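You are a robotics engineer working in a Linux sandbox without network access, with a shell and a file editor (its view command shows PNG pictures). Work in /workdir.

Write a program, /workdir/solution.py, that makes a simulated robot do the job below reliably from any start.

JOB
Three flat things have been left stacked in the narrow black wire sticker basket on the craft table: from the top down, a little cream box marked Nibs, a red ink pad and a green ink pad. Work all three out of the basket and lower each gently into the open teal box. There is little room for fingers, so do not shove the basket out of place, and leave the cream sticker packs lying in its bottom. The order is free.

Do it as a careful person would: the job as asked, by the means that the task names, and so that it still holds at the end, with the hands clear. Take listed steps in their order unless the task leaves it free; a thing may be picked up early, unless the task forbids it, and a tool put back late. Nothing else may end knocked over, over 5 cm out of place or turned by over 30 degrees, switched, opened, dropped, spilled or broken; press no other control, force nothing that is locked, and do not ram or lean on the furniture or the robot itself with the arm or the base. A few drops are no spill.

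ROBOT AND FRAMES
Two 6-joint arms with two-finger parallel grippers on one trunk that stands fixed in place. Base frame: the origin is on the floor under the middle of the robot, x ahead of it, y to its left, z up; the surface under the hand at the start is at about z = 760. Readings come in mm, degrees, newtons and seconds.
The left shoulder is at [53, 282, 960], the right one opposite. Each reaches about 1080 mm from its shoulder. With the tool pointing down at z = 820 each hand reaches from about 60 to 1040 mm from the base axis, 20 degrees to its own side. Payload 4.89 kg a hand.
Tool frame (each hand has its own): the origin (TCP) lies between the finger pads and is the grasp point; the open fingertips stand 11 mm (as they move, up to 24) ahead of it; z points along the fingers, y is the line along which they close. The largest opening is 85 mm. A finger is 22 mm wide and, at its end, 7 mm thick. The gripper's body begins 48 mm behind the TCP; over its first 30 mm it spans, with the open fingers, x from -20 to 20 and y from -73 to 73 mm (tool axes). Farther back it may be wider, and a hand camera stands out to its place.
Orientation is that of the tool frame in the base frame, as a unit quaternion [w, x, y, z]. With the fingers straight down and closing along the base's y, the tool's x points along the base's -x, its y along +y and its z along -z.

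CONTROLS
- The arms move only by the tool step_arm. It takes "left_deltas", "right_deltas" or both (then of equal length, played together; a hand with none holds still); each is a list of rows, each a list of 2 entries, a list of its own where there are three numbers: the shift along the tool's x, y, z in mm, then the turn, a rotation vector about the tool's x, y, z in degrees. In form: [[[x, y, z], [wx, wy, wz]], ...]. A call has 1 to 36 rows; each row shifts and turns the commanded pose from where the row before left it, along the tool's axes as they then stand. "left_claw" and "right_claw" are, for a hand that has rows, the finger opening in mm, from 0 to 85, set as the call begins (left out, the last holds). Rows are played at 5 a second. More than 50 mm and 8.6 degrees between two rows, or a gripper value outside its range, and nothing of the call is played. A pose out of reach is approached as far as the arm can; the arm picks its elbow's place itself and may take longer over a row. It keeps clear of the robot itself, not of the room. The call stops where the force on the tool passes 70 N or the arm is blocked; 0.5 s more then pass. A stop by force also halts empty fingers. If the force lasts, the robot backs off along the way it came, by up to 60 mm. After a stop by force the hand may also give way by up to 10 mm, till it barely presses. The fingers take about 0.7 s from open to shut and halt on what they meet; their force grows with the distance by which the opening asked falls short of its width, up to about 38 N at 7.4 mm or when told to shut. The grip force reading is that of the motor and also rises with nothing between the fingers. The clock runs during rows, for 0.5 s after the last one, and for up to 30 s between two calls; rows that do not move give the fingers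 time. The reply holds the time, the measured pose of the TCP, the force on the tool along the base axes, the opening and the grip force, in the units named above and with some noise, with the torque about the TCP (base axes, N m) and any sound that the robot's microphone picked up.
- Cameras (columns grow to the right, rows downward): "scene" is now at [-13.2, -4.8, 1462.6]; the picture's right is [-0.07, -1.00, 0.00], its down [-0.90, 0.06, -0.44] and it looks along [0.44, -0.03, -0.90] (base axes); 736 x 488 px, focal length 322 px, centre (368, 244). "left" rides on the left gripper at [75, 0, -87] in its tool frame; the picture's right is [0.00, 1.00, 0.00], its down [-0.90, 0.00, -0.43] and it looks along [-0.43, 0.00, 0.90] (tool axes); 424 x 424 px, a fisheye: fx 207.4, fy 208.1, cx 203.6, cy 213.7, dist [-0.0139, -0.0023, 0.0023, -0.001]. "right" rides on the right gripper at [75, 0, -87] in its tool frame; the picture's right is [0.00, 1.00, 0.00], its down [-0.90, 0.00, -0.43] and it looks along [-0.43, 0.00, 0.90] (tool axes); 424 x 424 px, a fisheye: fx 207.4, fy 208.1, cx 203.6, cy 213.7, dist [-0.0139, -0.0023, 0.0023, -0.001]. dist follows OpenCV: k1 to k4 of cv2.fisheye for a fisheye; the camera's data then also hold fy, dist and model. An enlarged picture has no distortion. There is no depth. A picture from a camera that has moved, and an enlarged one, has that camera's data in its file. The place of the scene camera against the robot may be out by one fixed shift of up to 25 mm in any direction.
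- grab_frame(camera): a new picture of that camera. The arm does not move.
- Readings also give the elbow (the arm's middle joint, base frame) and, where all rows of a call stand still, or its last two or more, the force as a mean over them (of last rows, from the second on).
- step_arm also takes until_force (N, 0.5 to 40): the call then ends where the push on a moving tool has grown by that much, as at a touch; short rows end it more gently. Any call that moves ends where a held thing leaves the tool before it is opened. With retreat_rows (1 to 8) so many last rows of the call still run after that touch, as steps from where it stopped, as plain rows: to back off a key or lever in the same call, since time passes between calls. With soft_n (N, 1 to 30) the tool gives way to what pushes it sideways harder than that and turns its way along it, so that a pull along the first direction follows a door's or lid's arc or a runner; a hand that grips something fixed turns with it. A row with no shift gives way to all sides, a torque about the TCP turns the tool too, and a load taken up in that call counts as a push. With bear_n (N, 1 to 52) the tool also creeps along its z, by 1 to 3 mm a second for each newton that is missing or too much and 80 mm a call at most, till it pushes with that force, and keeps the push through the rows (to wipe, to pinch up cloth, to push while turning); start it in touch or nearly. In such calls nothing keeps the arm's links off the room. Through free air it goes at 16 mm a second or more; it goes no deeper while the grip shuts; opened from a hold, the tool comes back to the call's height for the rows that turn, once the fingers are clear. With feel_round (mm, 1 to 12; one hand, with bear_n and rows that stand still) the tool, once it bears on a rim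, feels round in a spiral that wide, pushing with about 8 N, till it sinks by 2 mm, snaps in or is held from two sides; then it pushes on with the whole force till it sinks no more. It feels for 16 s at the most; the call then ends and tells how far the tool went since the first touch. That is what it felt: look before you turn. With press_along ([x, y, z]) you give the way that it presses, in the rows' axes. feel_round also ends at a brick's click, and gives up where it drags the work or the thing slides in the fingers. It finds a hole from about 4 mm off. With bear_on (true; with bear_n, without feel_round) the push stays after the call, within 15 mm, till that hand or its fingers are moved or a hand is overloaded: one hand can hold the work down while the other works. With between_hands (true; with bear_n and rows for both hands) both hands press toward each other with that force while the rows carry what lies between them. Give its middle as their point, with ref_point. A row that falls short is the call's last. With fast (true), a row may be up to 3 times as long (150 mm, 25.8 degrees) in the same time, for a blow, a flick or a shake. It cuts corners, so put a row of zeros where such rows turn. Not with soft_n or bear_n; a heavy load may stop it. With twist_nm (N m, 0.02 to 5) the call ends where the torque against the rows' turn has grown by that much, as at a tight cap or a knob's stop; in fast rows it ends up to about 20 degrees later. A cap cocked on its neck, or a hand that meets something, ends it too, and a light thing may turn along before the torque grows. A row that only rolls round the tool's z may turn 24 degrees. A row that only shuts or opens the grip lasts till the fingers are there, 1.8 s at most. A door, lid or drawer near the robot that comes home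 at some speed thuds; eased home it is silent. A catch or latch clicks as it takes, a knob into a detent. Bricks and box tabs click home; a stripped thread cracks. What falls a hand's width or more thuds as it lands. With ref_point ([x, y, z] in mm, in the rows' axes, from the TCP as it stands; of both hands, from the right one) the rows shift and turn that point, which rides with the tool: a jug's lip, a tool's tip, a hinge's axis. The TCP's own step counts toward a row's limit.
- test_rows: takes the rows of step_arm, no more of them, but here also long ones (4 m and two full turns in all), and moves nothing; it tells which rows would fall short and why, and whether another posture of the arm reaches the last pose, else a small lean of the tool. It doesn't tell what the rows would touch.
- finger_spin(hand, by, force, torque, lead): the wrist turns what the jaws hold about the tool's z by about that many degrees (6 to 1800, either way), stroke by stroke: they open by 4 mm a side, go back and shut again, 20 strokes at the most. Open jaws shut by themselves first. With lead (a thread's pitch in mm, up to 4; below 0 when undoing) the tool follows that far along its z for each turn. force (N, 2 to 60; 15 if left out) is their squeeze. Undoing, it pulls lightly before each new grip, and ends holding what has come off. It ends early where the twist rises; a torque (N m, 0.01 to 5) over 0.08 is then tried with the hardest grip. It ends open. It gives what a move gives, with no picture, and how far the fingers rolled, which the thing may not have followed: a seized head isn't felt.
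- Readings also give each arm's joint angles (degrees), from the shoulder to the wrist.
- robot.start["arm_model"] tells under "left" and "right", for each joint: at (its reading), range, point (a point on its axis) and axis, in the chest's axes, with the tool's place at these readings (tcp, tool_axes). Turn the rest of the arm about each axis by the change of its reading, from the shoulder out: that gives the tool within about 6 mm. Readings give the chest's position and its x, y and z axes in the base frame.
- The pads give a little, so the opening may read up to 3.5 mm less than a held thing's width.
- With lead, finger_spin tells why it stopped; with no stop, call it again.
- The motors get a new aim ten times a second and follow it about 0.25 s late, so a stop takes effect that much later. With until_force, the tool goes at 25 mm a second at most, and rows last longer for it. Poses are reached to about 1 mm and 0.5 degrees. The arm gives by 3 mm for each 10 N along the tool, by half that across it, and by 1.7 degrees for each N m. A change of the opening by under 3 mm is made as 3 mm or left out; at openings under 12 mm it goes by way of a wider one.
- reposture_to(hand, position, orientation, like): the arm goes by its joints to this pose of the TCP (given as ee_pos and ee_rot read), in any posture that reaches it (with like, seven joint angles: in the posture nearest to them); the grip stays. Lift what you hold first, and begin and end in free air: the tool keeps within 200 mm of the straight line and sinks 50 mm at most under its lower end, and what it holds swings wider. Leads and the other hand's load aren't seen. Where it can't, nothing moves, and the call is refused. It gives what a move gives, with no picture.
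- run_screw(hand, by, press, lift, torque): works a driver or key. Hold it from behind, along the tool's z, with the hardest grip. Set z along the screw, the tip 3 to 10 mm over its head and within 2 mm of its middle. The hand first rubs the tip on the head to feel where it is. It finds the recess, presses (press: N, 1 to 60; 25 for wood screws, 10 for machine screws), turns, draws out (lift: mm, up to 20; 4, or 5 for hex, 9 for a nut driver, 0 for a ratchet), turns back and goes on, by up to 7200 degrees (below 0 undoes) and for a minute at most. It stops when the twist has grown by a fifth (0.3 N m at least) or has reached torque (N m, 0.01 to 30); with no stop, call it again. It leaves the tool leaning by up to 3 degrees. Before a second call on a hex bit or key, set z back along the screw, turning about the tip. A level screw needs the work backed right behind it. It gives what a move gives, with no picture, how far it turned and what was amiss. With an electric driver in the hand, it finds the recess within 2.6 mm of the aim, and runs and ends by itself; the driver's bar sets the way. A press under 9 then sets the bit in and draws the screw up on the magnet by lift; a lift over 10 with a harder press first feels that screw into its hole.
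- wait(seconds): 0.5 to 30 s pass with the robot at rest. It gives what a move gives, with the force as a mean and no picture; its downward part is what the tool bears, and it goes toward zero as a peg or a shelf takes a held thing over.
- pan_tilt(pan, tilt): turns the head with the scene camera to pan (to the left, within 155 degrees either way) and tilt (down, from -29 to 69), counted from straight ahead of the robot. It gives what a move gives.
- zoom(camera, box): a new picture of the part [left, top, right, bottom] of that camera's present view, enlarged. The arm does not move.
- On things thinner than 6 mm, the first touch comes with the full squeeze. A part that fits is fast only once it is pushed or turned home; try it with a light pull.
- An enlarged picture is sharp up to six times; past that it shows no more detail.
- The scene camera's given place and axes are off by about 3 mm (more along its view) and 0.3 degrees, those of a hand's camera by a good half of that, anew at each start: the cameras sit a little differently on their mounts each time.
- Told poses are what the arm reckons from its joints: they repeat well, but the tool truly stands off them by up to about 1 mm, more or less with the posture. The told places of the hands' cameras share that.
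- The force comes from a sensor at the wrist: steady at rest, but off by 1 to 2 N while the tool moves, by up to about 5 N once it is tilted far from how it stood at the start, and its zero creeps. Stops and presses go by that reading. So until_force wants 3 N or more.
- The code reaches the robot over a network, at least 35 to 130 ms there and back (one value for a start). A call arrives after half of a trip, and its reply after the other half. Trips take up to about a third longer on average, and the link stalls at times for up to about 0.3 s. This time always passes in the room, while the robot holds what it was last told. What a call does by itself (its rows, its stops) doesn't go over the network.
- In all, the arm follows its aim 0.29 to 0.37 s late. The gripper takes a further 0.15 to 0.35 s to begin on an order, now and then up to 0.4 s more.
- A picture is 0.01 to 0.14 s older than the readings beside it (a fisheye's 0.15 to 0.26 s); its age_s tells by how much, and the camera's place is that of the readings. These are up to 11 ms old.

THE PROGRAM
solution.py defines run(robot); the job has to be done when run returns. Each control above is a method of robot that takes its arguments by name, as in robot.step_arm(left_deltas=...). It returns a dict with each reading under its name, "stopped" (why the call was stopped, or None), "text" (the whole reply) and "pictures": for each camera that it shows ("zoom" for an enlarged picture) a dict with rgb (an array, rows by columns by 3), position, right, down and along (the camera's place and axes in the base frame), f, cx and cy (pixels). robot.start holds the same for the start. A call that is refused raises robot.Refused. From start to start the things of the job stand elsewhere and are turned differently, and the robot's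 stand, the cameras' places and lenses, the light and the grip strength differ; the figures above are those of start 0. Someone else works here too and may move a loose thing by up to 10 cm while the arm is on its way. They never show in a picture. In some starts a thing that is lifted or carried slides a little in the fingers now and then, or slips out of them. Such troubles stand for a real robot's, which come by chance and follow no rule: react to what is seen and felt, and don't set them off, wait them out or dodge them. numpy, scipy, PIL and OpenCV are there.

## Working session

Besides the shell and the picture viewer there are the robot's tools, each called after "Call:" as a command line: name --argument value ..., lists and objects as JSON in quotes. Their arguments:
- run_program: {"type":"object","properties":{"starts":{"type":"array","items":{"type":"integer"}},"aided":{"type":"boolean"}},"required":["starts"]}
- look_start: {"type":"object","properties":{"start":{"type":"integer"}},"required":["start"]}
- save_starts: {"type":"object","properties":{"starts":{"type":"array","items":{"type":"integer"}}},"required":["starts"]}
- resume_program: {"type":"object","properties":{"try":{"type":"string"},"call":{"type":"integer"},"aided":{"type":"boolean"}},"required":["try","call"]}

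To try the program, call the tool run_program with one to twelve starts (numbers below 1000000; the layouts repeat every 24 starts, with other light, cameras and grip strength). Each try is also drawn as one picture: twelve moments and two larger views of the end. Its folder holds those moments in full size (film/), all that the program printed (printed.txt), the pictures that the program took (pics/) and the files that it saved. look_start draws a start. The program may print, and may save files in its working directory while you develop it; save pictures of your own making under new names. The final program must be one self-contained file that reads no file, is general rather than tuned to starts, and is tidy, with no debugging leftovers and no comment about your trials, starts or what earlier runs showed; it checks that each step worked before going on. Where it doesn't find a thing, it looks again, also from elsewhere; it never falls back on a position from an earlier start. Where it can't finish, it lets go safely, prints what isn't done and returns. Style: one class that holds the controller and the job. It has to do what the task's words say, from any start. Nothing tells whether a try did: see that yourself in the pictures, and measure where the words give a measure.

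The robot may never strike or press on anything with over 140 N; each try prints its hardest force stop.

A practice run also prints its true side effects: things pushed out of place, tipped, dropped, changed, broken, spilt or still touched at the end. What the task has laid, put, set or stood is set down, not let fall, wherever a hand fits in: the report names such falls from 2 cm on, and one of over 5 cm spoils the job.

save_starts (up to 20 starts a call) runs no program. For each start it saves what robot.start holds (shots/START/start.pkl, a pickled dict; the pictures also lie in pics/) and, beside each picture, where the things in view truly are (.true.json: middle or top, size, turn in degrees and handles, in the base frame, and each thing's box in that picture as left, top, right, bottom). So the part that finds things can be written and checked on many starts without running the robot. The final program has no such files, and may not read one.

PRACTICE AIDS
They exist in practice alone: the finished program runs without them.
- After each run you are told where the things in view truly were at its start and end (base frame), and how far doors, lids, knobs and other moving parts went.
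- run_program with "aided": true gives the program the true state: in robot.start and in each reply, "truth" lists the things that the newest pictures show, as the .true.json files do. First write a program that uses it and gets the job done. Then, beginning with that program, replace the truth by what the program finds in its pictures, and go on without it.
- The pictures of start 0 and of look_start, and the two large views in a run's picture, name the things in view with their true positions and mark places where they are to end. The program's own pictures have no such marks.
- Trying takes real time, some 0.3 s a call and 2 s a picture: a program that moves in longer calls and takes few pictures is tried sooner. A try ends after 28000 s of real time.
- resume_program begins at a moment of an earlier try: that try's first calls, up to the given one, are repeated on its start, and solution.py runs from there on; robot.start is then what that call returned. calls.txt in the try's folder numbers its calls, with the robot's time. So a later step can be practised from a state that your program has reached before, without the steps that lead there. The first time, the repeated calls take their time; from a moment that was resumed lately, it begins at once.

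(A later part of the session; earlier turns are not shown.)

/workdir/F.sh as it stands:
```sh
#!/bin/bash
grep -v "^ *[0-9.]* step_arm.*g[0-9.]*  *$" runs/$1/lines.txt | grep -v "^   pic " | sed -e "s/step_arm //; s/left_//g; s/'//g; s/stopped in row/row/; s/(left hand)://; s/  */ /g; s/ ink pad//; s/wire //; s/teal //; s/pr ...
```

```bash
cd /workdir && ls && wc -l job.py && cat G.sh L.sh B.sh && ./G.sh 043_start96 | head -80
```

```text
B.sh
F.sh
G.sh
L.sh
aided1.py
aided2.py
aided_drop.py
cam.py
dev.py
dump.py
ed.py
fv.py
ja.py
ja.res
jb.py
jb.res
job.py
job.res
job_v1.py
job_v2.py
job_v3.py
job_v3.res
m.png
mklabel.py
mont.py
pics
rel.py
rel2.py
runs
shots
solution.py
start0
t1.py
t10.py
t11.py
t12.py
t13.py
t2.py
t3.py
t4.py
t5.py
t6.py
t7.py
t8.py
t9.py
v1.py
v2.py
v3.py
v4.py
vis.py
855 job.py
#!/bin/bash
# compact log of finds and plans
./F.sh $1 | grep "find_thing\|find_holder box\|plan_\|nudge\|held t\|inject\|claw: 0.0\|until_force" | sed -e 's/find_thing //; s/find_holder box = B.* T/box T/; s/ \[[0-9.]*s\]//; s/up\[/u[/; s/ red ink pad)\| green ink pad)\| Nibs box)/)/; s/{deltas: [0-9]*,* *//; s/until_force: /f/; s/ the force//; s/ = / /; s/plan_//' | cut -c1-${2:-130}
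#!/bin/bash
sed -e "s/step_arm //; s/left_//g; s/'//g; s/ \[[0-9.]*s\]//; s/stopped in row/row/; s/(left hand)://" runs/$1/lines.txt | cut -c1-190
#!/bin/bash
# build: B.sh INJECT [chance] [packed]
cat job.py dev.py | sed "s/^INJECT = 0/INJECT = $1/; s/^CHANCE = .*/CHANCE = (${2:-1,1,1})/; s/^PACKED = 0/PACKED = ${3:-0}/" > solution.py; python -c "import solution"
 box T[449, -156, 800] y177 t0
 box T[449, -156, 800] y177 t0
 Nibs box (B[370.5 181.5 827.1] y-0.5 t0 u[0. 0. 1.] PRINT) s0.96 T[370, 180, 830] y90 t0
 30.9 f3} -> [371.1, 181.0, 862.0] F[0.0, 0.2, 1.3] o20.0 g0.6 row 7 
 grip Nibs box (12.5 G[370.5 181.5 837.9] y-0 z[0. 0. 1.] w70.0 o80.0)
 39.6 claw: 0.0} -> [370.7, 181.5, 837.5] F[-0.1, -0.5, 0.4] o69.9 g25.8 rel[-0.7 0.5 -7.5] tilt0
 rest Nibs box G[ 448.6 -156.1 781.6] y-75 z[0. 0. 1.] w70.0 o79.0
 box T[449, -156, 800] y177 t0
 46.4 f3.5} -> [449.1, -156.4, 785.6] F[0.3, -0.3, 0.9] o69.9 g25.8 row 7 rel[ -0.1 1.4 -13.6] tilt1
 Nibs box (B[ 449.7 -153.8 768.8] y-75.1 t0 u[-0. 0. 1.] PRINT) s0.94 T[449, -155, 772] y15 t0
 box T[449, -156, 800] y177 t0
 red (B[369.8 182. 812.4] y-0.2 t0 u[-0. 0. 1.]) s0.86 T[370, 180, 814] y180 t0
 66.1 f3} -> [367.9, 181.5, 846.1] F[0.0, -0.1, 1.7] o19.6 g0.1 row 13 
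 grip red (13.2 G[369.8 182. 821.3] y-0 z[-0. -0. 1.] w72.0 o82.0)
 75.2 claw: 0.0} -> [369.4, 182.6, 821.8] F[0.0, 0.1, 0.2] o72.0 g25.3 rel[ 0.6 0.4 -7.8] tilt0
 rest red G[ 448.8 -155. 792.2] y-75 z[0. 0. 1.] w72.0 o81.0
 red (B[393. -51.4 763.4] y100.7 t0 u[0. 0. 1.]) s0.69 T[394, -53, 767] y100 t0
 red (B[392.9 -52.4 764.5] y100.5 t0 u[0. 0. 1.]) s0.87 T[394, -53, 767] y100 t0
 box T[443, -187, 800] y-174 t0
 102.6 f3} -> [392.7, -52.8, 799.4] F[-1.2, 1.5, 5.0] o20.0 g0.1 row 28 
 grip red (11.34 G[392.9 -52.4 775.8] y-79 z[0. 0. 1.] w72.0 o82.0)
 114.5 claw: 0.0} -> [392.5, -52.2, 776.6] F[0.0, 0.3, 0.3] o72.0 g26.3 rel[ 0.5 -0.8 -8.6] tilt0
 rest red G[ 442.7 -188.5 793.5] y-75 z[0. 0. 1.] w72.0 o81.0
 box T[443, -187, 800] y-174 t0
 120.3 f3.5} -> [443.2, -188.6, 796.6] F[-0.1, -0.3, 1.0] o72.0 g25.4 row 7 rel[ 0.8 -1.4 -8.6] tilt0
 red (B[ 443.1 -188.9 784.7] y105.4 t0 u[ 0. -0. 1.]) s0.85 T[444, -190, 787] y105 t0
 box T[443, -187, 800] y-174 t0
 green (B[370. 185. 794.4] y0.1 t0 u[-0. -0. 1.]) s0.81 T[370, 183, 799] y180 t0
 141.4 f3} -> [370.4, 184.9, 831.1] F[-0.1, 0.2, 1.7] o20.0 g0.6 row 19 
 grip green (10.91 G[370. 185. 807.5] y0 z[-0. 0. 1.] w72.0 o79.0)
 151.3 claw: 0.0} -> [369.5, 185.0, 807.6] F[-0.4, 0.1, 3.2] o72.0 g26.0 rel[ 0.5 1. -8.6] tilt0
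 rest green G[ 443. -186.1 807.6] y-75 z[-0. 0. 1.] w72.0 o81.0
 box T[443, -187, 800] y-174 t0
 158.4 f3.5} -> [443.8, -185.9, 814.3] F[0.1, -0.5, 1.6] o72.0 g25.4 row 6 rel[ 0.2 -0.1 -12.3] tilt0
 159.4 f3.5} -> [443.8, -186.0, 814.3] F[-0.3, -0.5, 2.0] o72.0 g25.7 row 2 rel[ 0.2 0. -12.3] tilt0
 green (B[ 443.7 -185.2 801.8] y105.3 t0 u[0. 0. 1.]) s0.81 T[444, -186, 802] y105 t0
 box T[443, -187, 800] y-174 t0
```

```bash
cd /workdir && sed -n 1,430p job.py
```

```text
"""Work the Nibs box and two ink pads out of the wire basket and lower them into the teal box.

Lengths are in mm and angles in degrees, in the base frame. The left hand does the job. A hand's "frame" has its
z from the fingertips to the wrist, its y along the travel of the jaws and the hand camera on its -x side.
"""
from collections import namedtuple
from contextlib import suppress
from itertools import product
from operator import itemgetter

import cv2
import numpy as np
from scipy.ndimage import binary_fill_holes
from scipy.optimize import minimize
from scipy.spatial.transform import Rotation

Block = namedtuple("Block", "centre axes size")
Grip = namedtuple("Grip", "spot frame width opening depth", defaults=(0,))

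NIBS, RED, GREEN, BOX, BASKET = "Nibs box", "red ink pad", "green ink pad", "teal box", "wire basket"
PRINT = "print on the Nibs box"
THINGS = (NIBS, RED, GREEN)
SIZE = {NIBS: (50, 70, 16), PRINT: (50, 70, 16), RED: (100, 72, 15), GREEN: (100, 72, 15),
        BOX: (170, 170, 80), BASKET: (193, 133, 68)}
PAD_ROUNDING = (1, 1, 1.5)  # how far a pad's visible outline lies inside its bounding block
WALL = {BOX: (1.5, 0), BASKET: (0, 10)}  # inset of the wall's middle at the rim, and taper to the foot
BASKET_CELLS = (8, 5)  # meshes along a long and a short side
ON_ANY_SIDE = ((0, 0, 0), (0, 90, 0), (90, 0, 0))
BOX_FLOOR, STICKER_PILE = 4, 34
TABLE = 760
HUE = {RED: (358, 14, 0.28), GREEN: (138, 24, 0.14), BOX: (186, 19, 0.22)}  # hue, spread, least saturation
ENOUGH = {PRINT: 0.73, NIBS: 0.45, RED: 0.4, GREEN: 0.4, BOX: 0.4, BASKET: 0.05}  # least score of a true match
HALF_HIDDEN = 0.6  # the share of it that is asked where the hand or its load is in the way

# The print on the Nibs box, in cells of 2 mm.
LABEL = (
    " ...    .  ## .#+              ",
    " +##   +#. ++ .#+              ",
    " +##+  +#.    .#+ ..     ..    ",
    " +###  +#. ## .##+##+  .####.  ",
    " +#.#+ +#. ## .##. +#. #+  ++  ",
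    " +# +#.+#. ## .##  .#+ ##+.    ",
    " +#  #++#. ##  #+  .#+ .####+  ",
    " +#  .###. ##  ##  .#+    .##  ",
    " +#   ###. ##  ##. +#. #+  +#  ",
    " .+   .##. ##  ##+##+  +####.  ",
    "                  ..     ..    ",
    "                               ",
    "                               ",
    "                         . .   ",
    "   .+#..                 +.+   ",
    "     +  + + +++.+. +.+++ +.+   ",
    "     +  + +.+  +.+ +++.# +.+   ",
    "     +  + +.+  + ++.+... +.+   ",
    "     +  +.+.+  + ++ .+.+ +.+   ",
    "     .   .            .        ",
    "                               ",
    "                               ",
)

# The fingertips' reach ahead of the TCP by opening, and a finger's thickness by height above its tip.
TIP_REACH = ((0, 20.5, 40.5, 50.5, 60.5, 72.4, 76.4, 80.5, 85.3), (24.1, 24.4, 22.7, 21, 18.8, 15.7, 14.3, 12.8, 11))
FINGER = ((3, 33, 40, 48), (8, 13, 20, 31))
WIDE_OPEN, FEELER = 85, 20
MOST_YAW, MOST_LEAN = 112, 40
ON_EDGE = 68  # the tilt from which a thing stays standing when it is let go
DRAWING_LEAN = {BOX: 30, BASKET: 12}
LOOK_HEIGHT, TRAVEL_HEIGHT = TABLE + 170, TABLE + 340
UP = np.array([0.0, 0.0, 1.0])
TO_TOOL = np.array([-1, 1, -1])
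SCORE, HOPELESS = itemgetter(0), -20


class Unpacker:
    """Finds the things in the cameras' pictures and moves them one by one, top first."""

    def __init__(self, robot):
        self.robot = robot
        self.state = robot.start
        self.aim = {}
        self.camera_shift = np.zeros(3)
        self.table = TABLE
        self.seen = {}
        self.packed = []
        self.bumps = []
        self.grip = None

    # ---------------------------------------------------------------- geometry

    @staticmethod
    def spin(vector):
        return Rotation.from_rotvec(vector, degrees=True).as_matrix()

    def turn(self, yaw):
        return self.spin(yaw * UP)

    @staticmethod
    def heading(direction):
        return np.degrees(np.arctan2(direction[1], direction[0]))

    @staticmethod
    def slant(axes):
        """The smallest turn, as a rotation vector, that would bring the third axis plumb."""
        axis = np.cross(axes[:, 2] * np.copysign(1, axes[2, 2]), UP)
        return axis / (np.linalg.norm(axis) + 1e-9) * np.degrees(np.arccos(min(abs(axes[2, 2]), 1)))

    def tilt(self, axes):
        return np.linalg.norm(self.slant(axes))

    @staticmethod
    def top(block):
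        return block.centre[2] + np.abs(block.axes[2]) @ block.size / 2

    def bottom(self, block):
        return 2 * block.centre[2] - self.top(block)

    @staticmethod
    def at(spot, height):
        return np.array([spot[0], spot[1], height], float)

    @staticmethod
    def beyond(block, points):
        """How far points lie outside a block, along each of its axes."""
        return np.abs((points - block.centre) @ block.axes) - block.size / 2

    @staticmethod
    def fill(block):
        """Points all through a block."""
        return (np.indices((11, 11, 2)).reshape(3, -1).T / (10, 10, 1) - 0.5) * block.size @ block.axes.T + block.centre

    @staticmethod
    def tip_reach(opening):
        return np.interp(opening, *TIP_REACH)

    def inside(self, name, holder):
        return bool(np.all(self.beyond(self.seen[holder], self.seen[name].centre) < 0))

    def set_table(self, height):
        self.table = height
        for name in WALL:
            self.seen[name] = self.standing(self.seen[name])

    def standing(self, block):
        return block._replace(centre=self.at(block.centre, self.table + block.size[2] / 2))

    def skyline(self, without=None):
        return max(self.top(block) for name, block in self.seen.items() if name != without)

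    def work_area(self, margins):
        """The corners of the stretch of table that holds the basket and the box, widened by (low, high) margins."""
        centres = [self.seen[name].centre[:2] for name in WALL]
        return np.min(centres, axis=0) - margins[0], np.max(centres, axis=0) + margins[1]

    # ------------------------------------------------------------------ motion

    def pose(self, hand="left"):
        """Position and frame of a hand: those last commanded, unless it was halted on its way there."""
        return self.aim.get(hand) or self.reading(hand)

    def reading(self, hand="left"):
        w, x, y, z = self.state[hand + "_ee_rot"]
        return np.array(self.state[hand + "_ee_pos"], float), Rotation.from_quat([x, y, z, w]).as_matrix() * TO_TOOL

    def rows(self, start, frame, goal, goal_frame, step):
        """Rows from one pose to another. A wide turn goes by way of straight ahead, so as not to wind up the wrist."""
        turn = self.heading(goal_frame[:, 0]) - self.heading(frame[:, 0])
        if abs(turn) > 130:
            halfway = (start + goal) / 2, self.turn(turn / 2) @ frame
            return self.rows(start, frame, *halfway, step) + self.rows(*halfway, goal, goal_frame, step)
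        spin = Rotation.from_matrix(frame.T @ goal_frame).as_rotvec(degrees=True)
        distance = np.linalg.norm(goal - start)
        rolling = distance + np.linalg.norm(spin[:2]) < 1e-3
        count = int(max(distance / step, np.linalg.norm(spin) / (20 if rolling else 8))) + 1
        shifts = [(goal - start) @ frame @ self.spin(spin * row / count) for row in range(count)]
        return [np.round(np.array([shift, spin]) * TO_TOOL / count, 3).tolist() for shift in shifts]

    def play(self, stops, hand="left", claw=None, **options):
        """Take the hand through (position, frame, mm a row) stops. Returns why it was halted, or None."""
        pose, rows = self.pose(hand), []
        for position, frame, step in stops:
            rows += self.rows(*pose, position, frame, step)
            pose = position, frame
        if claw is not None:
            options[hand + "_claw"] = float(claw)
        self.aim.pop(hand, None)
        for first in range(0, len(rows), 36):
            self.state = self.robot.step_arm(**{hand + "_deltas": rows[first:first + 36]}, **options)
            if self.state["stopped"]:
                return self.state["stopped"]
        position, frame = self.reading(hand)
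        if np.linalg.norm(position - pose[0]) < 4 and np.abs(frame - pose[1]).max() < 0.05:
            self.aim[hand] = pose
        return None

    def move(self, goal, frame=None, claw=None):
        """Move through free air, and make sure that the hand got there."""
        frame = self.pose()[1] if frame is None else frame
        for _ in range(2):
            halted = self.play([(goal, frame, 40)], claw=claw)
            if halted:
                raise RuntimeError(halted)
            if "left" in self.aim:
                return
        raise RuntimeError("the hand does not get to where it should go")

    def rise(self, height):
        if self.pose()[0][2] < height - 3:
            self.move(self.at(self.pose()[0], height))

    def creep(self, goal, force, step=5):
        """Go slowly toward a point. Returns whether the hand met something on the way."""
        return bool(self.play([(goal, self.pose()[1], step)], until_force=force))

    def set_opening(self, opening):
        self.state = self.robot.step_arm(left_deltas=[[[0, 0, 0], [0, 0, 0]]] * 3, left_claw=float(opening))

    def holding(self):
        """Whether the thing is between the fingers; a slack grip is given time to close on it or on nothing."""
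        if self.state["left_grip_force"] < 10:
            self.state = self.robot.wait(seconds=1)
        return abs(self.state["left_opening"] - self.grip.width) < 4

    # ------------------------------------------------------------------ vision

    def picture(self):
        pic = dict(self.robot.grab_frame(camera="left")["pictures"]["left"])
        pic["position"] = pic["position"] + self.reading()[1] @ self.camera_shift
        return pic

    @staticmethod
    def sample(pic, image, points):
        """The image's values where the picture shows these points."""
        rays = points - pic["position"]
        x, y, z = rays @ pic["right"], rays @ pic["down"], rays @ pic["along"]
        if pic.get("model") == "fisheye":
            radius = np.hypot(x, y) + 1e-9
            angle = np.arctan2(radius, z)
            scale = angle * np.polyval([*pic["dist"][::-1], 1], angle * angle) / radius
        else:
            scale = 1 / np.maximum(z, 1e-3)
        cols, rows = pic["cx"] + pic["f"] * x * scale, pic["cy"] + pic.get("fy", pic["f"]) * y * scale
        return cv2.remap(image, *(np.atleast_2d(c).astype(np.float32) for c in (cols, rows)), cv2.INTER_LINEAR)

    @staticmethod
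    def likeness(rgb, name):
        """Per pixel, how much it has the thing's colour or, for print and wire, is a thin dark line."""
        high, low = rgb.max(2), rgb.min(2)
        if name in (PRINT, BASKET):
            ground = cv2.morphologyEx(high, cv2.MORPH_CLOSE, np.ones((15, 15), np.uint8))
            return (ground - high) / (ground + 20)
        white = rgb[(high > np.percentile(high, 75)) & (high < 252) & (low > 0.8 * high)]
        white = np.median(white, axis=0) if len(white) > 100 else np.full(3, 200, np.float32)
        rgb = cv2.GaussianBlur(rgb, (0, 0), 0.6) * white.mean() / white
        hue, saturation, value = cv2.split(cv2.cvtColor(rgb, cv2.COLOR_RGB2HSV))
        if name == NIBS:
            yellow = ((rgb[..., 0] + rgb[..., 1]) / 2 - rgb[..., 2]) / (value + 1)
            cream = np.clip((yellow - 0.008) / 0.02, 0, 1) * (saturation < 0.11) * (value > 0.35 * white.mean())
            teal = Unpacker.likeness(rgb, BOX) & (saturation > 0.3)
            return np.maximum(cream, binary_fill_holes(teal) & (saturation < 0.25) & (value > 0.25 * white.mean()))
        middle, spread, least = HUE[name]
        return (np.abs((hue - middle + 180) % 360 - 180) < spread) & (saturation > least) & (saturation * value > 9)

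    def evidence(self, pic, name, blur):
        """A picture's likeness to a thing, smoothed over so many pixels."""
        if name not in pic:
            pic[name] = self.likeness(pic["rgb"].astype(np.float32), name).astype(np.float32)
        if (name, blur) not in pic:
            pic[name, blur] = cv2.GaussianBlur(pic[name], (0, 0), blur)
        return pic[name, blur]

    @staticmethod
    def pixel_size(pic, point):
        return np.linalg.norm(pic["position"] - point) / pic["f"]

    @staticmethod
    def corners(name, level):
        """The corners of the basket's or the box's wall in its own frame, from rim (level 0) to foot (level 1)."""
        half, (inset, taper) = np.array(SIZE[name]) / 2, WALL[name]
        plan = np.array([(1, 1), (-1, 1), (-1, -1), (1, -1), (1, 1)]) * (half[:2] - inset - taper * level)
        return np.c_[plan, np.full(5, half[2] * (1 - 2 * level))]

    def lines(self, name, block, eye):
        """The ends of the basket's wires, or of the edges round a solid's coloured faces, in its own frame.

        Of the Nibs box standing on edge, only the face that is lit from above looks cream.
        """
        if name == BASKET:
            rings = np.array([self.corners(name, level) for level in (0, 1, 0.5)])
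            return np.array([ring[side:side + 2] for ring in rings for side in range(4)]
                            + [upright for side, cells in enumerate(BASKET_CELLS * 2)
                               for upright in np.linspace(rings[:2, side], rings[:2, side + 1], cells, endpoint=False)])
        half, edges = block.size / 2 - (PAD_ROUNDING if name in (RED, GREEN) else 0), []
        facing = block.axes[2] / 0.4 if name == NIBS and self.tilt(block.axes) > ON_EDGE else eye / half
        for (k, i, j), a, b in product(((0, 1, 2), (1, 0, 2), (2, 0, 1)), (-1, 1), (-1, 1)):
            if (a * facing[i] > 1) != (b * facing[j] > 1):
                edges.append(np.zeros((2, 3)))
                edges[-1][:, [k, i, j]] = (-1, a, b), (1, a, b)
        return np.array(edges) * half

    def probe(self, name, block, eye, gap):
        """Points in the block's own frame, weighted by whether evidence is to be expected there or not."""
        if name == PRINT:
            ink = np.array([[" .+#".index(c) for c in row] for row in LABEL], np.float32)
            ink = cv2.GaussianBlur(ink, (0, 0), gap / 4)
            cells = 2.0 * np.indices(ink.shape).reshape(2, -1).T - np.array(ink.shape) + 1
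            return np.c_[cells, np.full(len(cells), block.size[2] / 2)], ink.ravel() - ink.mean()
        eye = block.axes.T @ (eye - block.centre)
        starts, ends = self.lines(name, block, eye).transpose(1, 0, 2)
        normals = np.cross(ends - starts, starts - eye)
        lengths = np.linalg.norm(normals, axis=1)
        sides = np.sign(np.sum(normals * (starts - (starts + ends).mean(0) / 2), axis=1))
        outward = normals * (gap * sides / lengths)[:, None]
        points = starts + np.linspace(0.06, 0.94, 40)[:, None, None] * (ends - starts)
        offsets, signs = ((0, -2, 2), (1, -0.5, -0.5)) if name == BASKET else ((-1, 1), (1, -1))
        weights = np.outer(signs, np.tile(lengths, 40)) / lengths.sum() / 40
        return np.array([points + offset * outward for offset in offsets]).reshape(-1, 3), weights.ravel()

    def scorer(self, pics, name, block, pixels):
        """A function that tells how well the pictures agree with a pose close to the block's."""
        views = [(pic, self.evidence(pic, name, pixels / 2),
                  *self.probe(name, block, pic["position"], pixels * self.pixel_size(pic, block.centre)))
                 for pic in pics]

        def score(pose):
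            total = 0
            for pic, image, points, weights in views:
                found = self.sample(pic, image, points @ pose.axes.T + pose.centre)[0]
                norm = np.linalg.norm(found - found.mean()) * np.linalg.norm(weights) + 1e-6 if name == PRINT else 1
                total += found @ weights / norm
            return total / len(views)
        return score

    def fit(self, pics, name, block, free="xyzw", scales=None):
        """Fit a pose to pictures, coarse to fine; x, y, z are shifts and u, v, w turns. Returns score and pose."""
        def moved(start, values):
            change = np.zeros(6)
            change[["xyzuvw".index(c) for c in free]] = values
            return Block(start.centre + change[:3], self.spin(change[3:]) @ start.axes, start.size)

        for pixels in scales or ((2.5, 1.5) if name in (PRINT, BASKET) else (5, 3, 1.5)):
            score = self.scorer(pics, name, block, pixels)
            simplex = np.vstack([np.zeros(len(free)), pixels * np.eye(len(free))])
            best = minimize(lambda values: -score(moved(block, values)), simplex[0], method="Nelder-Mead",
                            options={"initial_simplex": simplex, "xatol": 0.1 * pixels, "fatol": 1e-3})
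            block = moved(block, best.x)
        return score(block), block

    def level_guesses(self, pic, name, around, reach, tops, tipped=(0, 0, 0)):
        """The likeliest level poses of a thing near a spot, with its top at one of the given heights."""
        model = Block(np.zeros(3), self.spin(tipped), np.array(SIZE[name], float))
        cell, gap, yaws = {PRINT: (2, 4, range(0, 360, 10)), BOX: (4, 8, range(0, 90, 6)),
                           BASKET: (2.5, 2.5, range(0, 180, 3))}.get(name, (2.5, 5, range(0, 180, 9)))
        margin = int((np.hypot(*model.size[:2]) / 2 + 2 * gap) / cell) + 2
        span = int(reach / cell) + margin
        grid = (np.moveaxis(np.indices((2 * span + 1,) * 2), 0, -1) - span) * cell + np.asarray(around)[:2]
        points, weights = self.probe(name, model, 1e6 * UP, gap)
        points = points @ model.axes.T
        uppermost = points[:, 2] > points[:, 2].max() - 1
        points, weights = points[uppermost], weights[uppermost]
        blur = gap / (4 if name == PRINT else 2) / self.pixel_size(pic, self.at(around, np.mean(tops)))
        image = self.evidence(pic, name, blur)
        plans = [self.sample(pic, image, np.dstack([grid, np.full(grid.shape[:2], top)])) for top in tops]
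        peaks = []
        for yaw in yaws:
            stencil, area = np.zeros((2, 2 * margin + 1, 2 * margin + 1), np.float32)
            cells = tuple(np.rint((points @ self.turn(yaw).T)[:, :2] / cell).astype(int).T + margin)
            np.add.at(stencil, cells, weights)
            np.add.at(area, cells, 1 / len(weights))
            for top, plan in zip(tops, plans):
                scores = cv2.matchTemplate(plan, stencil, cv2.TM_CCORR)
                if name == PRINT:
                    mean, square = (cv2.matchTemplate(p, area, cv2.TM_CCORR) for p in (plan, plan * plan))
                    scores /= np.sqrt(np.abs(square - mean * mean) + 1e-3)
                for _ in range(8 if name == BASKET else 3):
                    _, score, _, (col, row) = cv2.minMaxLoc(scores)
                    cv2.circle(scores, (col, row), 5, -1, -1)
                    peaks.append((score, self.at(grid[row + margin, col + margin], top - self.top(model)), yaw))
        chosen = []
        for _, centre, yaw in sorted(peaks, key=SCORE, reverse=True):
            if len(chosen) < 30 and all(np.linalg.norm((centre - other.centre)[:2]) > 10 for other in chosen):
                chosen.append(Block(centre, self.turn(yaw) @ model.axes, model.size))
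        return self.shortlist([pic], name, chosen, 2.5 if name in (PRINT, BASKET) else 5)

    def shortlist(self, pics, name, blocks, pixels):
        return sorted(blocks, key=lambda block: -self.scorer(pics, name, block, pixels)(block))[:5]

    def tumbled_guesses(self, pics, name, around, reach):
        """The likeliest poses at any slant, tried where the pictures agree on a patch of the thing's colour."""
        steps = np.arange(-reach, reach, 6.0)
        grid = np.stack(np.meshgrid(steps + around[0], steps + around[1], np.arange(5, 110, 6) + self.table), -1)
        grid = grid.reshape(len(steps), -1, 3)
        votes = sum(np.sqrt(self.sample(pic, self.evidence(pic, name, 12), grid)) for pic in pics)
        attitudes = [self.turn(towards) @ self.spin((0, tilt, 0)) @ self.turn(yaw) for tilt, towards, yaw
                     in product((20, 45, 70, 90), range(0, 360, 20), (0, 45, 90, 135))]
        guesses = []
        for _ in range(3):
            seed = grid[np.unravel_index(votes.argmax(), votes.shape)]
            votes[np.linalg.norm((grid - seed)[..., :2], axis=2) < 30] = 0
            blocks = [Block(seed, axes, np.array(SIZE[name], float)) for axes in attitudes]
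            guesses += self.shortlist(pics, name, blocks, 8)
        return guesses

    def plausible(self, cue, block):
        """Whether a thing could have come to lie there: not sunk, nor afloat, nor far off, nor among the stickers."""
        low, high = self.work_area(((130, 130), (130, 130)))
        near = np.all((low < block.centre[:2]) & (block.centre[:2] < high))
        among_stickers = (cue == NIBS and block.centre[2] < self.table + STICKER_PILE
                          and self.beyond(self.seen[BASKET], block.centre).max() < 0)
        return near and not among_stickers and -14 < self.bottom(block) - self.table < SIZE[BOX][2] + 10

    def find_thing(self, pics, name, around, reach):
        """The pose of one of the three things as several pictures show it and the cue that told it, or Nones."""
        tops = self.table + np.arange(15, 100, 14)
        for cue in (PRINT, NIBS) if name == NIBS else (name,):
            guesses = [self.fit(pics[:1], cue, guess)[1] for tipped in (ON_ANY_SIDE if cue == NIBS else ON_ANY_SIDE[:1])
                       for guess in self.level_guesses(pics[0], cue, around, reach, tops, tipped)]
            level = max((self.fit(pics, cue, guess) for guess in guesses), key=SCORE)
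            fits = [level, self.fit(pics, cue, level[1], "xyzuvw")]
            if cue != PRINT and fits[1][0] < 0.7:
                rough = [self.fit(pics, cue, guess, "xyzuvw", (8, 5))
                         for guess in self.tumbled_guesses(pics, cue, around, reach)]
                fits += [self.fit(pics, cue, block, "xyzuvw") for _, block in sorted(rough, key=SCORE)[-4:]]
            score, block = max((fit for fit in fits if self.plausible(cue, fit[1])), key=SCORE, default=(0, None))
            if score > ENOUGH[cue]:
                if self.tilt(block.axes) < 6:
                    block = block._replace(axes=self.spin(self.slant(block.axes)) @ block.axes)
                    block = self.fit(pics, cue, block, scales=(1.5,))[1]
                return block, cue
        return None, None
```

```bash
cd /workdir && sed -n 430,900p job.py
```

```text
    def find_holder(self, pic, name, around, reach, free="xyw"):
        """The pose of the basket or the box as one picture shows it, or None."""
        tops = self.table + SIZE[name][2] + np.array((-6, 0, 6) if "z" in free else (0,))
        fits = [self.fit([pic], name, guess, free) for guess in self.level_guesses(pic, name, around, reach, tops)]
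        if name == BASKET and name not in self.seen:
            fits = [fit for fit in fits if self.shows_pads(pic, fit[1])]
        score, block = max(fits, key=SCORE, default=(0, None))
        return block if score > ENOUGH[name] * (HALF_HIDDEN if self.grip else 1) else None

    def shows_pads(self, pic, basket):
        points = self.fill(Block(basket.centre + 15 * UP, basket.axes, np.array([100, 60, 0])))
        return sum(self.sample(pic, self.evidence(pic, name, 0.5), points).mean() for name in (RED, GREEN)) > 0.1

    # ----------------------------------------------------------------- looking

    def look(self, spot, height=LOOK_HEIGHT, yaw=0):
        """A picture with the open hand over a spot."""
        self.rise(min(height, LOOK_HEIGHT))
        self.move(self.at(spot, height), self.turn(yaw), WIDE_OPEN)
        return self.picture()

    def views(self, spot, height):
        """Pictures of a spot from three sides; the hand stays about the basket and the box, where the air is free."""
        low, high = self.work_area(((120, 60), (50, 120)))
        return [self.look(np.clip(spot[:2] + offset, low, high), height) for offset in ((50, 0), (0, -65), (0, 65))]

    def overviews(self):
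        """Pictures of the table: by the head, then by the hand from high up, then by the turned head."""
        self.rise(TRAVEL_HEIGHT)
        yield dict(self.robot.grab_frame(camera="scene")["pictures"]["scene"])
        for spot in ((450, 250), (450, 0), (650, 150)):
            yield self.look(spot, TRAVEL_HEIGHT + 100)
        for pan, tilt in ((25, 55), (-25, 55), (0, 40)):
            self.state = self.robot.pan_tilt(pan=pan, tilt=tilt)
            yield dict(self.robot.grab_frame(camera="scene")["pictures"]["scene"])

    def survey(self, *names):
        """Find the basket or the box from afar and confirm each from above."""
        missing = list(names)
        for overview in self.overviews():
            for name in tuple(missing):
                block = self.find_holder(overview, name, (550, 0), 500)
                if block is not None:
                    block = self.find_holder(self.look(block.centre, TRAVEL_HEIGHT), name, block.centre, 150)
                if block is not None:
                    self.note_holder(name, block)
                    missing.remove(name)
            if not missing:
                return
        raise RuntimeError(f"the {missing[0]} is not to be seen")

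    def calibrate(self):
        """Measure the hand camera's sideways mounting error: it changes sign when the hand is turned round."""
        for _ in range(3):
            centre = self.seen[BASKET].centre
            pics = [self.look(centre + (0, 40 * side, 0), yaw=90 * side) for side in (1, -1)]
            first, second = (self.find_holder(pic, BASKET, centre, 120, "xyzw") for pic in pics)
            if first and second and np.linalg.norm(first.centre - second.centre) < 16:
                middle = (first.centre + second.centre) / 2
                self.camera_shift += self.reading()[1].T @ self.at(middle - second.centre, 0)
                self.seen[BASKET] = second._replace(centre=middle)
                self.set_table(self.bottom(self.seen[BASKET]))
                return
            self.survey(BASKET)

    def note_holder(self, name, block):
        """Take down where the basket or the box stands; what is packed has moved with the box."""
        for thing in self.packed if name == BOX else ():
            shift = self.at(block.centre - self.seen[BOX].centre, 0)
            self.seen[thing] = self.seen[thing]._replace(centre=self.seen[thing].centre + shift)
        self.seen[name] = self.standing(block)

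    def update(self, pic, name):
        """Bring the pose of the basket or the box up to date. Returns whether the picture shows it."""
        block = self.find_holder(pic, name, self.seen[name].centre, 130)
        if block is not None:
            self.note_holder(name, block)
        return block is not None

    def locate(self, name, spot):
        """Look for a thing at a spot, then all about the basket and the box. Returns the cue that showed it."""
        self.seen.pop(name, None)
        basket, box = self.seen[BASKET].centre, self.seen[BOX].centre
        for place, height in ((spot, LOOK_HEIGHT), ((basket + box) / 2, LOOK_HEIGHT + 40), (basket, LOOK_HEIGHT + 40),
                              (box, LOOK_HEIGHT + 40), ((basket + box) / 2, TRAVEL_HEIGHT)):
            pics = self.views(place, height)
            block, cue = self.find_thing(pics, name, place, 0.8 * (height - TABLE))
            if block is not None and (height > LOOK_HEIGHT or np.linalg.norm((block.centre - place)[:2]) > 30):
                pics = self.views(block.centre, LOOK_HEIGHT)
                block, cue = self.find_thing(pics, name, block.centre, 60)
            if block is not None:
                for holder in WALL:
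                    if np.linalg.norm(self.seen[holder].centre - block.centre) < 200:
                        self.update(pics[0], holder)
                self.seen[name] = block
                return cue
        return None

    # ---------------------------------------------------------------- planning

    def walls(self):
        """Points on the walls of the basket and the box."""
        points = []
        for name, level in product(WALL, np.linspace(0, 1, 6)):
            corners = self.corners(name, level) @ self.seen[name].axes.T + self.seen[name].centre
            points.append(np.linspace(corners[:-1], corners[1:], 40).reshape(-1, 3))
        return np.vstack(points)

    def others(self, name):
        """Points in the other things, as they were last seen."""
        return np.vstack([np.zeros((0, 3))] + [self.fill(self.seen[other]) for other in THINGS
                                               if other != name and other in self.seen])

    def clearance(self, points, grip):
        """The least room between points and a hand that has come in along its own axis."""
        x, y, height = ((points - grip.spot) @ grip.frame).T
        rise = height + self.tip_reach(grip.opening)
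        knuckles = np.interp(rise, (48, 88), (0, max(35 - grip.opening / 2, 0)))
        span = grip.opening / 2 + np.interp(rise, *FINGER) + knuckles
        fingers = np.maximum.reduce([np.abs(x) - np.interp(rise, (28, 40), (11, 20)), np.abs(y) - span, -rise])
        camera = np.maximum.reduce([np.abs(x + 60) - 45, np.abs(y) - 30, 69 - height])
        return min(fingers.min(), camera.min()) - 1.5

    def grips(self, name):
        """Ways to take a thing between two opposite faces, each with a cost for how awkward and insecure it is."""
        block = self.seen[name]
        ground = self.bottom(block) - (0 if name == GREEN or not self.inside(name, BASKET) else 1.2)
        for across, side, pitch in product(np.flatnonzero(block.size < WIDE_OPEN - 8), (-1, 1), range(-30, 31, 15)):
            width, jaws = block.size[across], side * block.axes[:, across]
            if abs(jaws[2]) > np.sin(np.radians(MOST_LEAN)):
                continue
            ahead = np.cross(jaws, UP) / np.linalg.norm(jaws[:2])
            frame = np.c_[ahead, jaws, np.cross(ahead, jaws)] @ self.spin((0, pitch, 0))
            yaw, lean = self.heading(ahead), self.tilt(frame)
            if abs(yaw) > MOST_YAW or lean > MOST_LEAN or frame[0, 2] > 0.3:
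                continue
            askew = self.tilt(frame.T @ block.axes)
            slides = [np.linspace(-0.3, 0.3, 7) * length if k != across and length > 20 else (0,)
                      for k, length in enumerate(block.size)]
            for slide, wish in product(product(*slides), (16, 9, 4)):
                point = block.centre + block.axes @ slide
                depth = min(wish, (point[2] - ground - np.abs(frame[2, :2]) @ (11, width / 2)) / frame[2, 2])
                spot = point + (self.tip_reach(width) - depth) * frame[:, 2]
                if depth > 2.5 and ((self.fill(block) - spot) @ frame[:, 2]).max() < 40:
                    cost = (np.linalg.norm((point - block.centre)[:2]) / 20 + abs(yaw) / 120 + lean / 40 + askew / 25
                            - min(depth, 10) - 0.5 * (across == 1))
                    yield cost, Grip(spot, frame, width, width, depth)

    def plan_grip(self, name, shift=0):
        """The merit of the best grip that leaves the fingers room, and that grip or None, were the thing shifted so."""
        walls, others = np.vstack([self.walls(), *self.bumps]) - shift, self.others(name)
        walls = np.vstack([walls[np.linalg.norm((walls - self.seen[name].centre)[:, :2], axis=1) < 200], -UP])
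        best, choice = HOPELESS, None
        for (cost, grip), spare in product(sorted(self.grips(name), key=SCORE), (10, 7, 4)):
            if 4 - cost > best:
                grip = grip._replace(opening=grip.width + spare)
                room = min(self.clearance(walls, grip), spare / 2, 4)
                if room > 0.5 and room - cost > best:
                    merit = room - cost - 10 * (len(others) and self.clearance(others, grip) < 1)
                    best, choice = (merit, grip) if merit > best else (best, choice)
        return best, choice

    def plan_shift(self, name, holder):
        """The shift off one of a holder's walls that best gives the fingers room, or else the longest to its middle."""
        block, home = self.seen[name], self.seen[holder]
        options = []
        for axis, place in product((0, 1), range(-30, 31, 10)):
            way = home.axes[:, axis]
            length = (home.centre - block.centre) @ way + place
            merit, grip = self.plan_grip(name, length * way)
            if grip and self.beyond(home, self.fill(block) + length * way)[:, axis].max() < -4:
                options.append((merit - abs(place) / 40 - abs(length) / 50, length * way))
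            elif not place:
                options.append((HOPELESS + abs(length) / 50, length * way))
        return max(options, key=SCORE)[1]

    def carried(self, name, grip):
        """The held thing's pose when the hand has this pose."""
        block, turn = self.seen[name], grip.frame @ self.grip.frame.T
        return Block(grip.spot + turn @ (block.centre - self.grip.spot), turn @ block.axes, block.size)

    def plan_rest(self, name):
        """The hand's pose that lays the held thing in the box, level and well borne, with room for the fingers.

        The thing is to travel end first: if it slips out on the way, it can then be taken by the same two faces.
        """
        box, walls, others = self.seen[BOX], self.walls(), self.others(name)
        points = np.vstack([walls, others])
        points = points[self.beyond(box, points)[:, :2].max(1) < 5]
        slant = self.slant(self.grip.frame.T @ self.seen[name].axes)
        askew, course = np.linalg.norm(slant), self.heading(box.centre - self.seen[BASKET].centre)
        leans = {min(lean, askew) for lean in range(-36 if askew > ON_EDGE else 0, MOST_LEAN, 12)}
        options = []
        for lean, yaw, shift in product(leans, range(-105, 106, 15), product(range(-40, 41, 20), repeat=2)):
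            frame = self.turn(yaw) @ self.spin(slant * lean / (askew + 1e-9))
            thing = self.carried(name, self.grip._replace(spot=np.zeros(3), frame=frame))
            centre = self.at(box.centre + box.axes @ (*shift, 0), 0)
            thing, spot = thing._replace(centre=centre), centre - thing.centre
            body = self.fill(thing)
            if self.beyond(box, body)[:, :2].max() > -9 or frame[0, 2] > 0.1 or frame[1, 2] < -0.2:
                continue
            body = np.vstack([centre, body[::6]])
            below = np.linalg.norm(body[:, None, :2] - others[:, :2], axis=2) < 7
            ground = np.where(below, others[:, 2], 0).max(1, initial=self.bottom(box) + BOX_FLOOR)
            rest = Grip(spot + (ground - body[:, 2]).max() * UP, frame, self.grip.width, self.grip.width + 9)
            tilt, overhang = self.tilt(thing.axes), ground.max() - (ground[0] + ground.mean()) / 2
            cramp = max(3 - self.clearance(points, rest), 0)
            off_course, turning = abs((yaw - course + 90) % 180 - 90), abs(yaw - self.heading(self.grip.frame[:, 0]))
            cost = (overhang + tilt / 4 + 10 * (tilt > ON_EDGE) + 3 * cramp + np.hypot(*shift) / 10
                    + off_course / 15 + turning / 200)
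            options.append((cost, rest))
        return min(options, key=SCORE)[1]

    # ---------------------------------------------------------------- handling

    def touch(self, name):
        """Bring the nearly shut fingers down on a thing's middle. Returns the height at which they met it."""
        block, walls, reach = self.seen[name], self.walls(), self.tip_reach(FEELER)
        frame = max((self.turn(yaw) for yaw in (0, -30, 30, -60, 60, -90)),
                    key=lambda frame: min(self.clearance(walls, Grip(block.centre + reach * UP, frame, 0, FEELER)), 5))
        self.rise(LOOK_HEIGHT)
        self.move(self.at(block.centre, LOOK_HEIGHT), frame, FEELER)
        self.move(self.at(block.centre, self.skyline() + reach + 12))
        if not self.creep(block.centre + (reach - 2) * UP, force=3, step=3):
            raise RuntimeError("the fingers felt nothing where it was seen")
        return self.reading()[0][2] - reach

    def feel_height(self, name):
        """Correct a level thing's height by touch, so that it, and it alone, can be gripped deeply."""
        block = self.seen[name]
        error = self.touch(name) - self.top(block)
        self.seen[name] = block._replace(centre=block.centre + error * UP)
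        return error

    def nudge(self, name):
        """Press lightly on a thing and draw it a little away from the nearest wall."""
        block, walls = self.seen[name], self.walls()
        gaps = np.linalg.norm(np.maximum(self.beyond(block, walls), 0), axis=1)
        away = self.at(block.centre - walls[gaps < gaps.min() + 8].mean(0), 0)
        self.touch(name)
        position, frame = self.pose()
        self.play([(position, frame, 1)] * 4 + [(position + 14 * away / np.linalg.norm(away), frame, 2)], bear_n=8)
        self.aim.clear()

    def draw(self, name, holder):
        """Draw a thing off a holder's wall with one fingertip, while the other finger keeps that wall in place."""
        block, walls, shift = self.seen[name], self.walls(), self.plan_shift(name, holder)
        length = np.linalg.norm(shift)
        inward = shift / length
        side = np.copysign(1, inward[1])
        frame = self.spin(np.cross(UP, inward) * DRAWING_LEAN[holder]) @ self.turn(self.heading(side * inward) - 90)

        def pressing(point, opening):
            return Grip(point - frame @ (0, side * (opening / 2 + 7), -self.tip_reach(opening)), frame, 0, opening)

        face = block.axes[:, np.argmax(np.abs(block.axes[2]))]
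        uphill = inward - UP * (inward @ face) / face[2]
        height, extent = (np.min(block.size / 2 / (np.abs(way @ block.axes) + 1e-9)) for way in (UP, uphill))
        starts = (pressing(block.centre + height * UP + along * uphill, opening)
                  for along, opening in product(np.arange(10 - extent, extent, 6), range(70, 12, -2)))
        start = next((start for start in starts if self.clearance(walls, start) > 2), None)
        if start is None:
            raise RuntimeError("there is no room for the fingers")
        self.approach(start)
        if not self.creep(start.spot - 12 * frame[:, 2], force=4) or self.reading()[0][2] > start.spot[2] + 8:
            raise RuntimeError("the fingers did not feel it where it was seen")
        point = self.reading()[0] - pressing(np.zeros(3), start.opening).spot - 1.5 * UP
        for distance in np.linspace(0, length, int(length / 8) + 2):
            opening = min(start.opening + distance / frame[2, 2], WIDE_OPEN)
            if self.play([(pressing(point + distance * inward, opening).spot, frame, 10)], claw=opening):
                break
        self.play([(self.pose()[0] + 30 * frame[:, 2], frame, 15)])

    def loosen(self, name):
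        """Make room for the fingers about a thing."""
        holder = next((holder for holder in WALL if self.inside(name, holder)), None)
        self.bumps.clear()
        if holder:
            self.draw(name, holder)
        else:
            self.nudge(name)

    def approach(self, grip):
        """Bring the hand over everything into line with a grip."""
        height = self.skyline() + 30 + self.tip_reach(grip.opening) + abs(grip.frame[2, 1]) * grip.opening / 2
        self.rise(height)
        self.move(grip.spot + grip.frame[:, 2] * (height - grip.spot[2]) / grip.frame[2, 2], grip.frame)
        self.set_opening(grip.opening)

    def pick(self, name, cue, grip):
        """Take hold of a thing, after a last look at whether it is still there."""
        self.approach(grip)
        score, now = self.fit([self.picture()], cue, self.seen[name], "xyw")
        if score < HALF_HIDDEN * ENOUGH[cue] or np.linalg.norm(now.centre - self.seen[name].centre) > 8:
            raise RuntimeError("it is no longer where it was")
        if self.creep(grip.spot, force=5) and np.linalg.norm(self.reading()[0] - grip.spot) > max(grip.depth / 3, 2.5):
            tips = np.array([[0, side * (grip.opening / 2 + 4), 2 - self.tip_reach(grip.opening)] for side in (-1, 1)])
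            self.bumps.append(self.reading()[0] + tips @ grip.frame.T)
            raise RuntimeError("a finger met something on the way down")
        self.grip = grip._replace(spot=self.reading()[0])
        self.set_opening(0)
        if not self.holding():
            self.set_opening(grip.opening)
            raise RuntimeError("the fingers did not close on it")
        self.bumps.clear()

    def convey(self, stops):
        """Move with a thing in the fingers."""
        halted = self.play(stops)
        if halted or not self.holding():
            raise RuntimeError("the hand met something" if halted and self.holding() else "it slipped from the fingers")

    def carry(self, name):
        """Lift the held thing just over the rims, take it across and lower it until it rests in the box."""
        rest = self.plan_rest(name)
        hang = max(grip.spot[2] - self.bottom(self.carried(name, grip)) for grip in (self.grip, rest))
        height = self.skyline(without=name) + max(hang, self.tip_reach(rest.width)) + 16
        lifted = self.at(self.grip.spot, height)
        stops = [(lifted, self.grip.frame, 20), (lifted, rest.frame, 20)]
        for _ in range(4):
            before = self.seen[BOX].centre
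            self.convey(stops + [(self.at(rest.spot, height), rest.frame, 45)])
            if not self.update(self.picture(), BOX):
                self.put_back()
                self.survey(BOX)
                raise RuntimeError("the box is not where it was")
            if np.linalg.norm(self.seen[BOX].centre - before) < 5:
                break
            rest, stops = self.plan_rest(name), []
        self.convey([(rest.spot + 28 * UP, rest.frame, 30)])
        if not self.lower(rest.spot):
            raise RuntimeError("it did not come to rest" if self.holding() else "it slipped from the fingers")
        self.grip = None
        self.set_opening(rest.opening)

    def lower(self, spot):
        """Lower the held thing; a touch that comes early has to be felt twice. Returns whether it is borne."""
        heights = [np.inf, self.pose()[0][2]]
        while heights[-1] > spot[2] + 6 and heights[-2] - heights[-1] > 3:
            if not self.creep(spot - 45 * UP, force=3.5) or not self.holding():
                return False
            heights.append(self.reading()[0][2])
        return True

    def put_back(self):
        """Return whatever is still in the fingers to where it was taken, and get the hand clear."""
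        if self.grip and self.holding():
            self.rise(LOOK_HEIGHT)
            self.move(self.at(self.grip.spot, LOOK_HEIGHT), self.grip.frame)
            self.lower(self.grip.spot)
            self.set_opening(self.grip.opening)
        self.grip = None
        self.rise(LOOK_HEIGHT)

    # ----------------------------------------------------------------- the job

    def covered(self, name):
        """Whether another thing that has yet to be packed lies on this one."""
        block = self.seen[name]
        loose = [self.seen[other] for other in THINGS if other in self.seen and other not in self.packed]
        above = [other for other in loose if other.centre[2] > block.centre[2] + 8]
        return any(self.beyond(block, self.fill(other))[:, :2].max(1).min() < -5 for other in above)

    def transfer(self, name, insist):
        """Get one thing into the box, starting afresh from what is seen whenever a step fails.

        A thing that has slipped into the box is taken up again and laid down, if the fingers find room.
        """
        spot, laid = self.seen.get(name, self.seen[BASKET]).centre, False
        for attempts_left in range(8, -1, -1):
            try:
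                cue = self.locate(name, spot)
                if cue is None or not attempts_left or self.covered(name):
                    break
                tilt = self.tilt(self.seen[name].axes)
                if laid and tilt < ON_EDGE and self.inside(name, BOX):
                    break
                laid = False
                error = self.feel_height(name) if tilt < 1 else 0
                _, grip = self.plan_grip(name)
                if grip is not None:
                    self.pick(name, cue, grip)
                    if cue == PRINT:
                        self.camera_shift += error * UP
                        self.set_table(self.table + error)
                    self.carry(name)
                    laid = True
                elif insist or self.inside(name, BOX):
                    self.loosen(name)
                else:
                    break
            except RuntimeError as trouble:
                print(f"{name}: {trouble}; looking again")
                self.put_back()
            spot = self.pose()[0]
        if name in self.seen and self.inside(name, BOX):
            self.packed.append(name)

    def park_right_hand(self):
        """Take the idle hand up and aside, out of the left arm's way and the head's view."""
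        position, frame = self.pose("right")
        height = max(position[2], TABLE + 490)
        halted = self.play([(self.at(spot, height), frame, 40) for spot in (position, (650, -450))], hand="right")
        if halted:
            raise RuntimeError(halted)

    def run(self):
        try:
            self.park_right_hand()
            self.survey(BOX, BASKET)
            self.calibrate()
            for attempt, name in product(range(4), THINGS):
                if name not in self.packed:
                    self.transfer(name, insist=attempt > 0)
            self.rise(LOOK_HEIGHT + 80)
        except (RuntimeError, self.robot.Refused) as trouble:
            print(f"Stopping: {trouble}")
            with suppress(RuntimeError, self.robot.Refused):
                self.put_back()
        missing = [name for name in THINGS if name not in self.packed]
        print("Not in the teal box: " + ", ".join(missing) if missing else "All three things lie in the teal box.")


def run(robot):
    Unpacker(robot).run()
```

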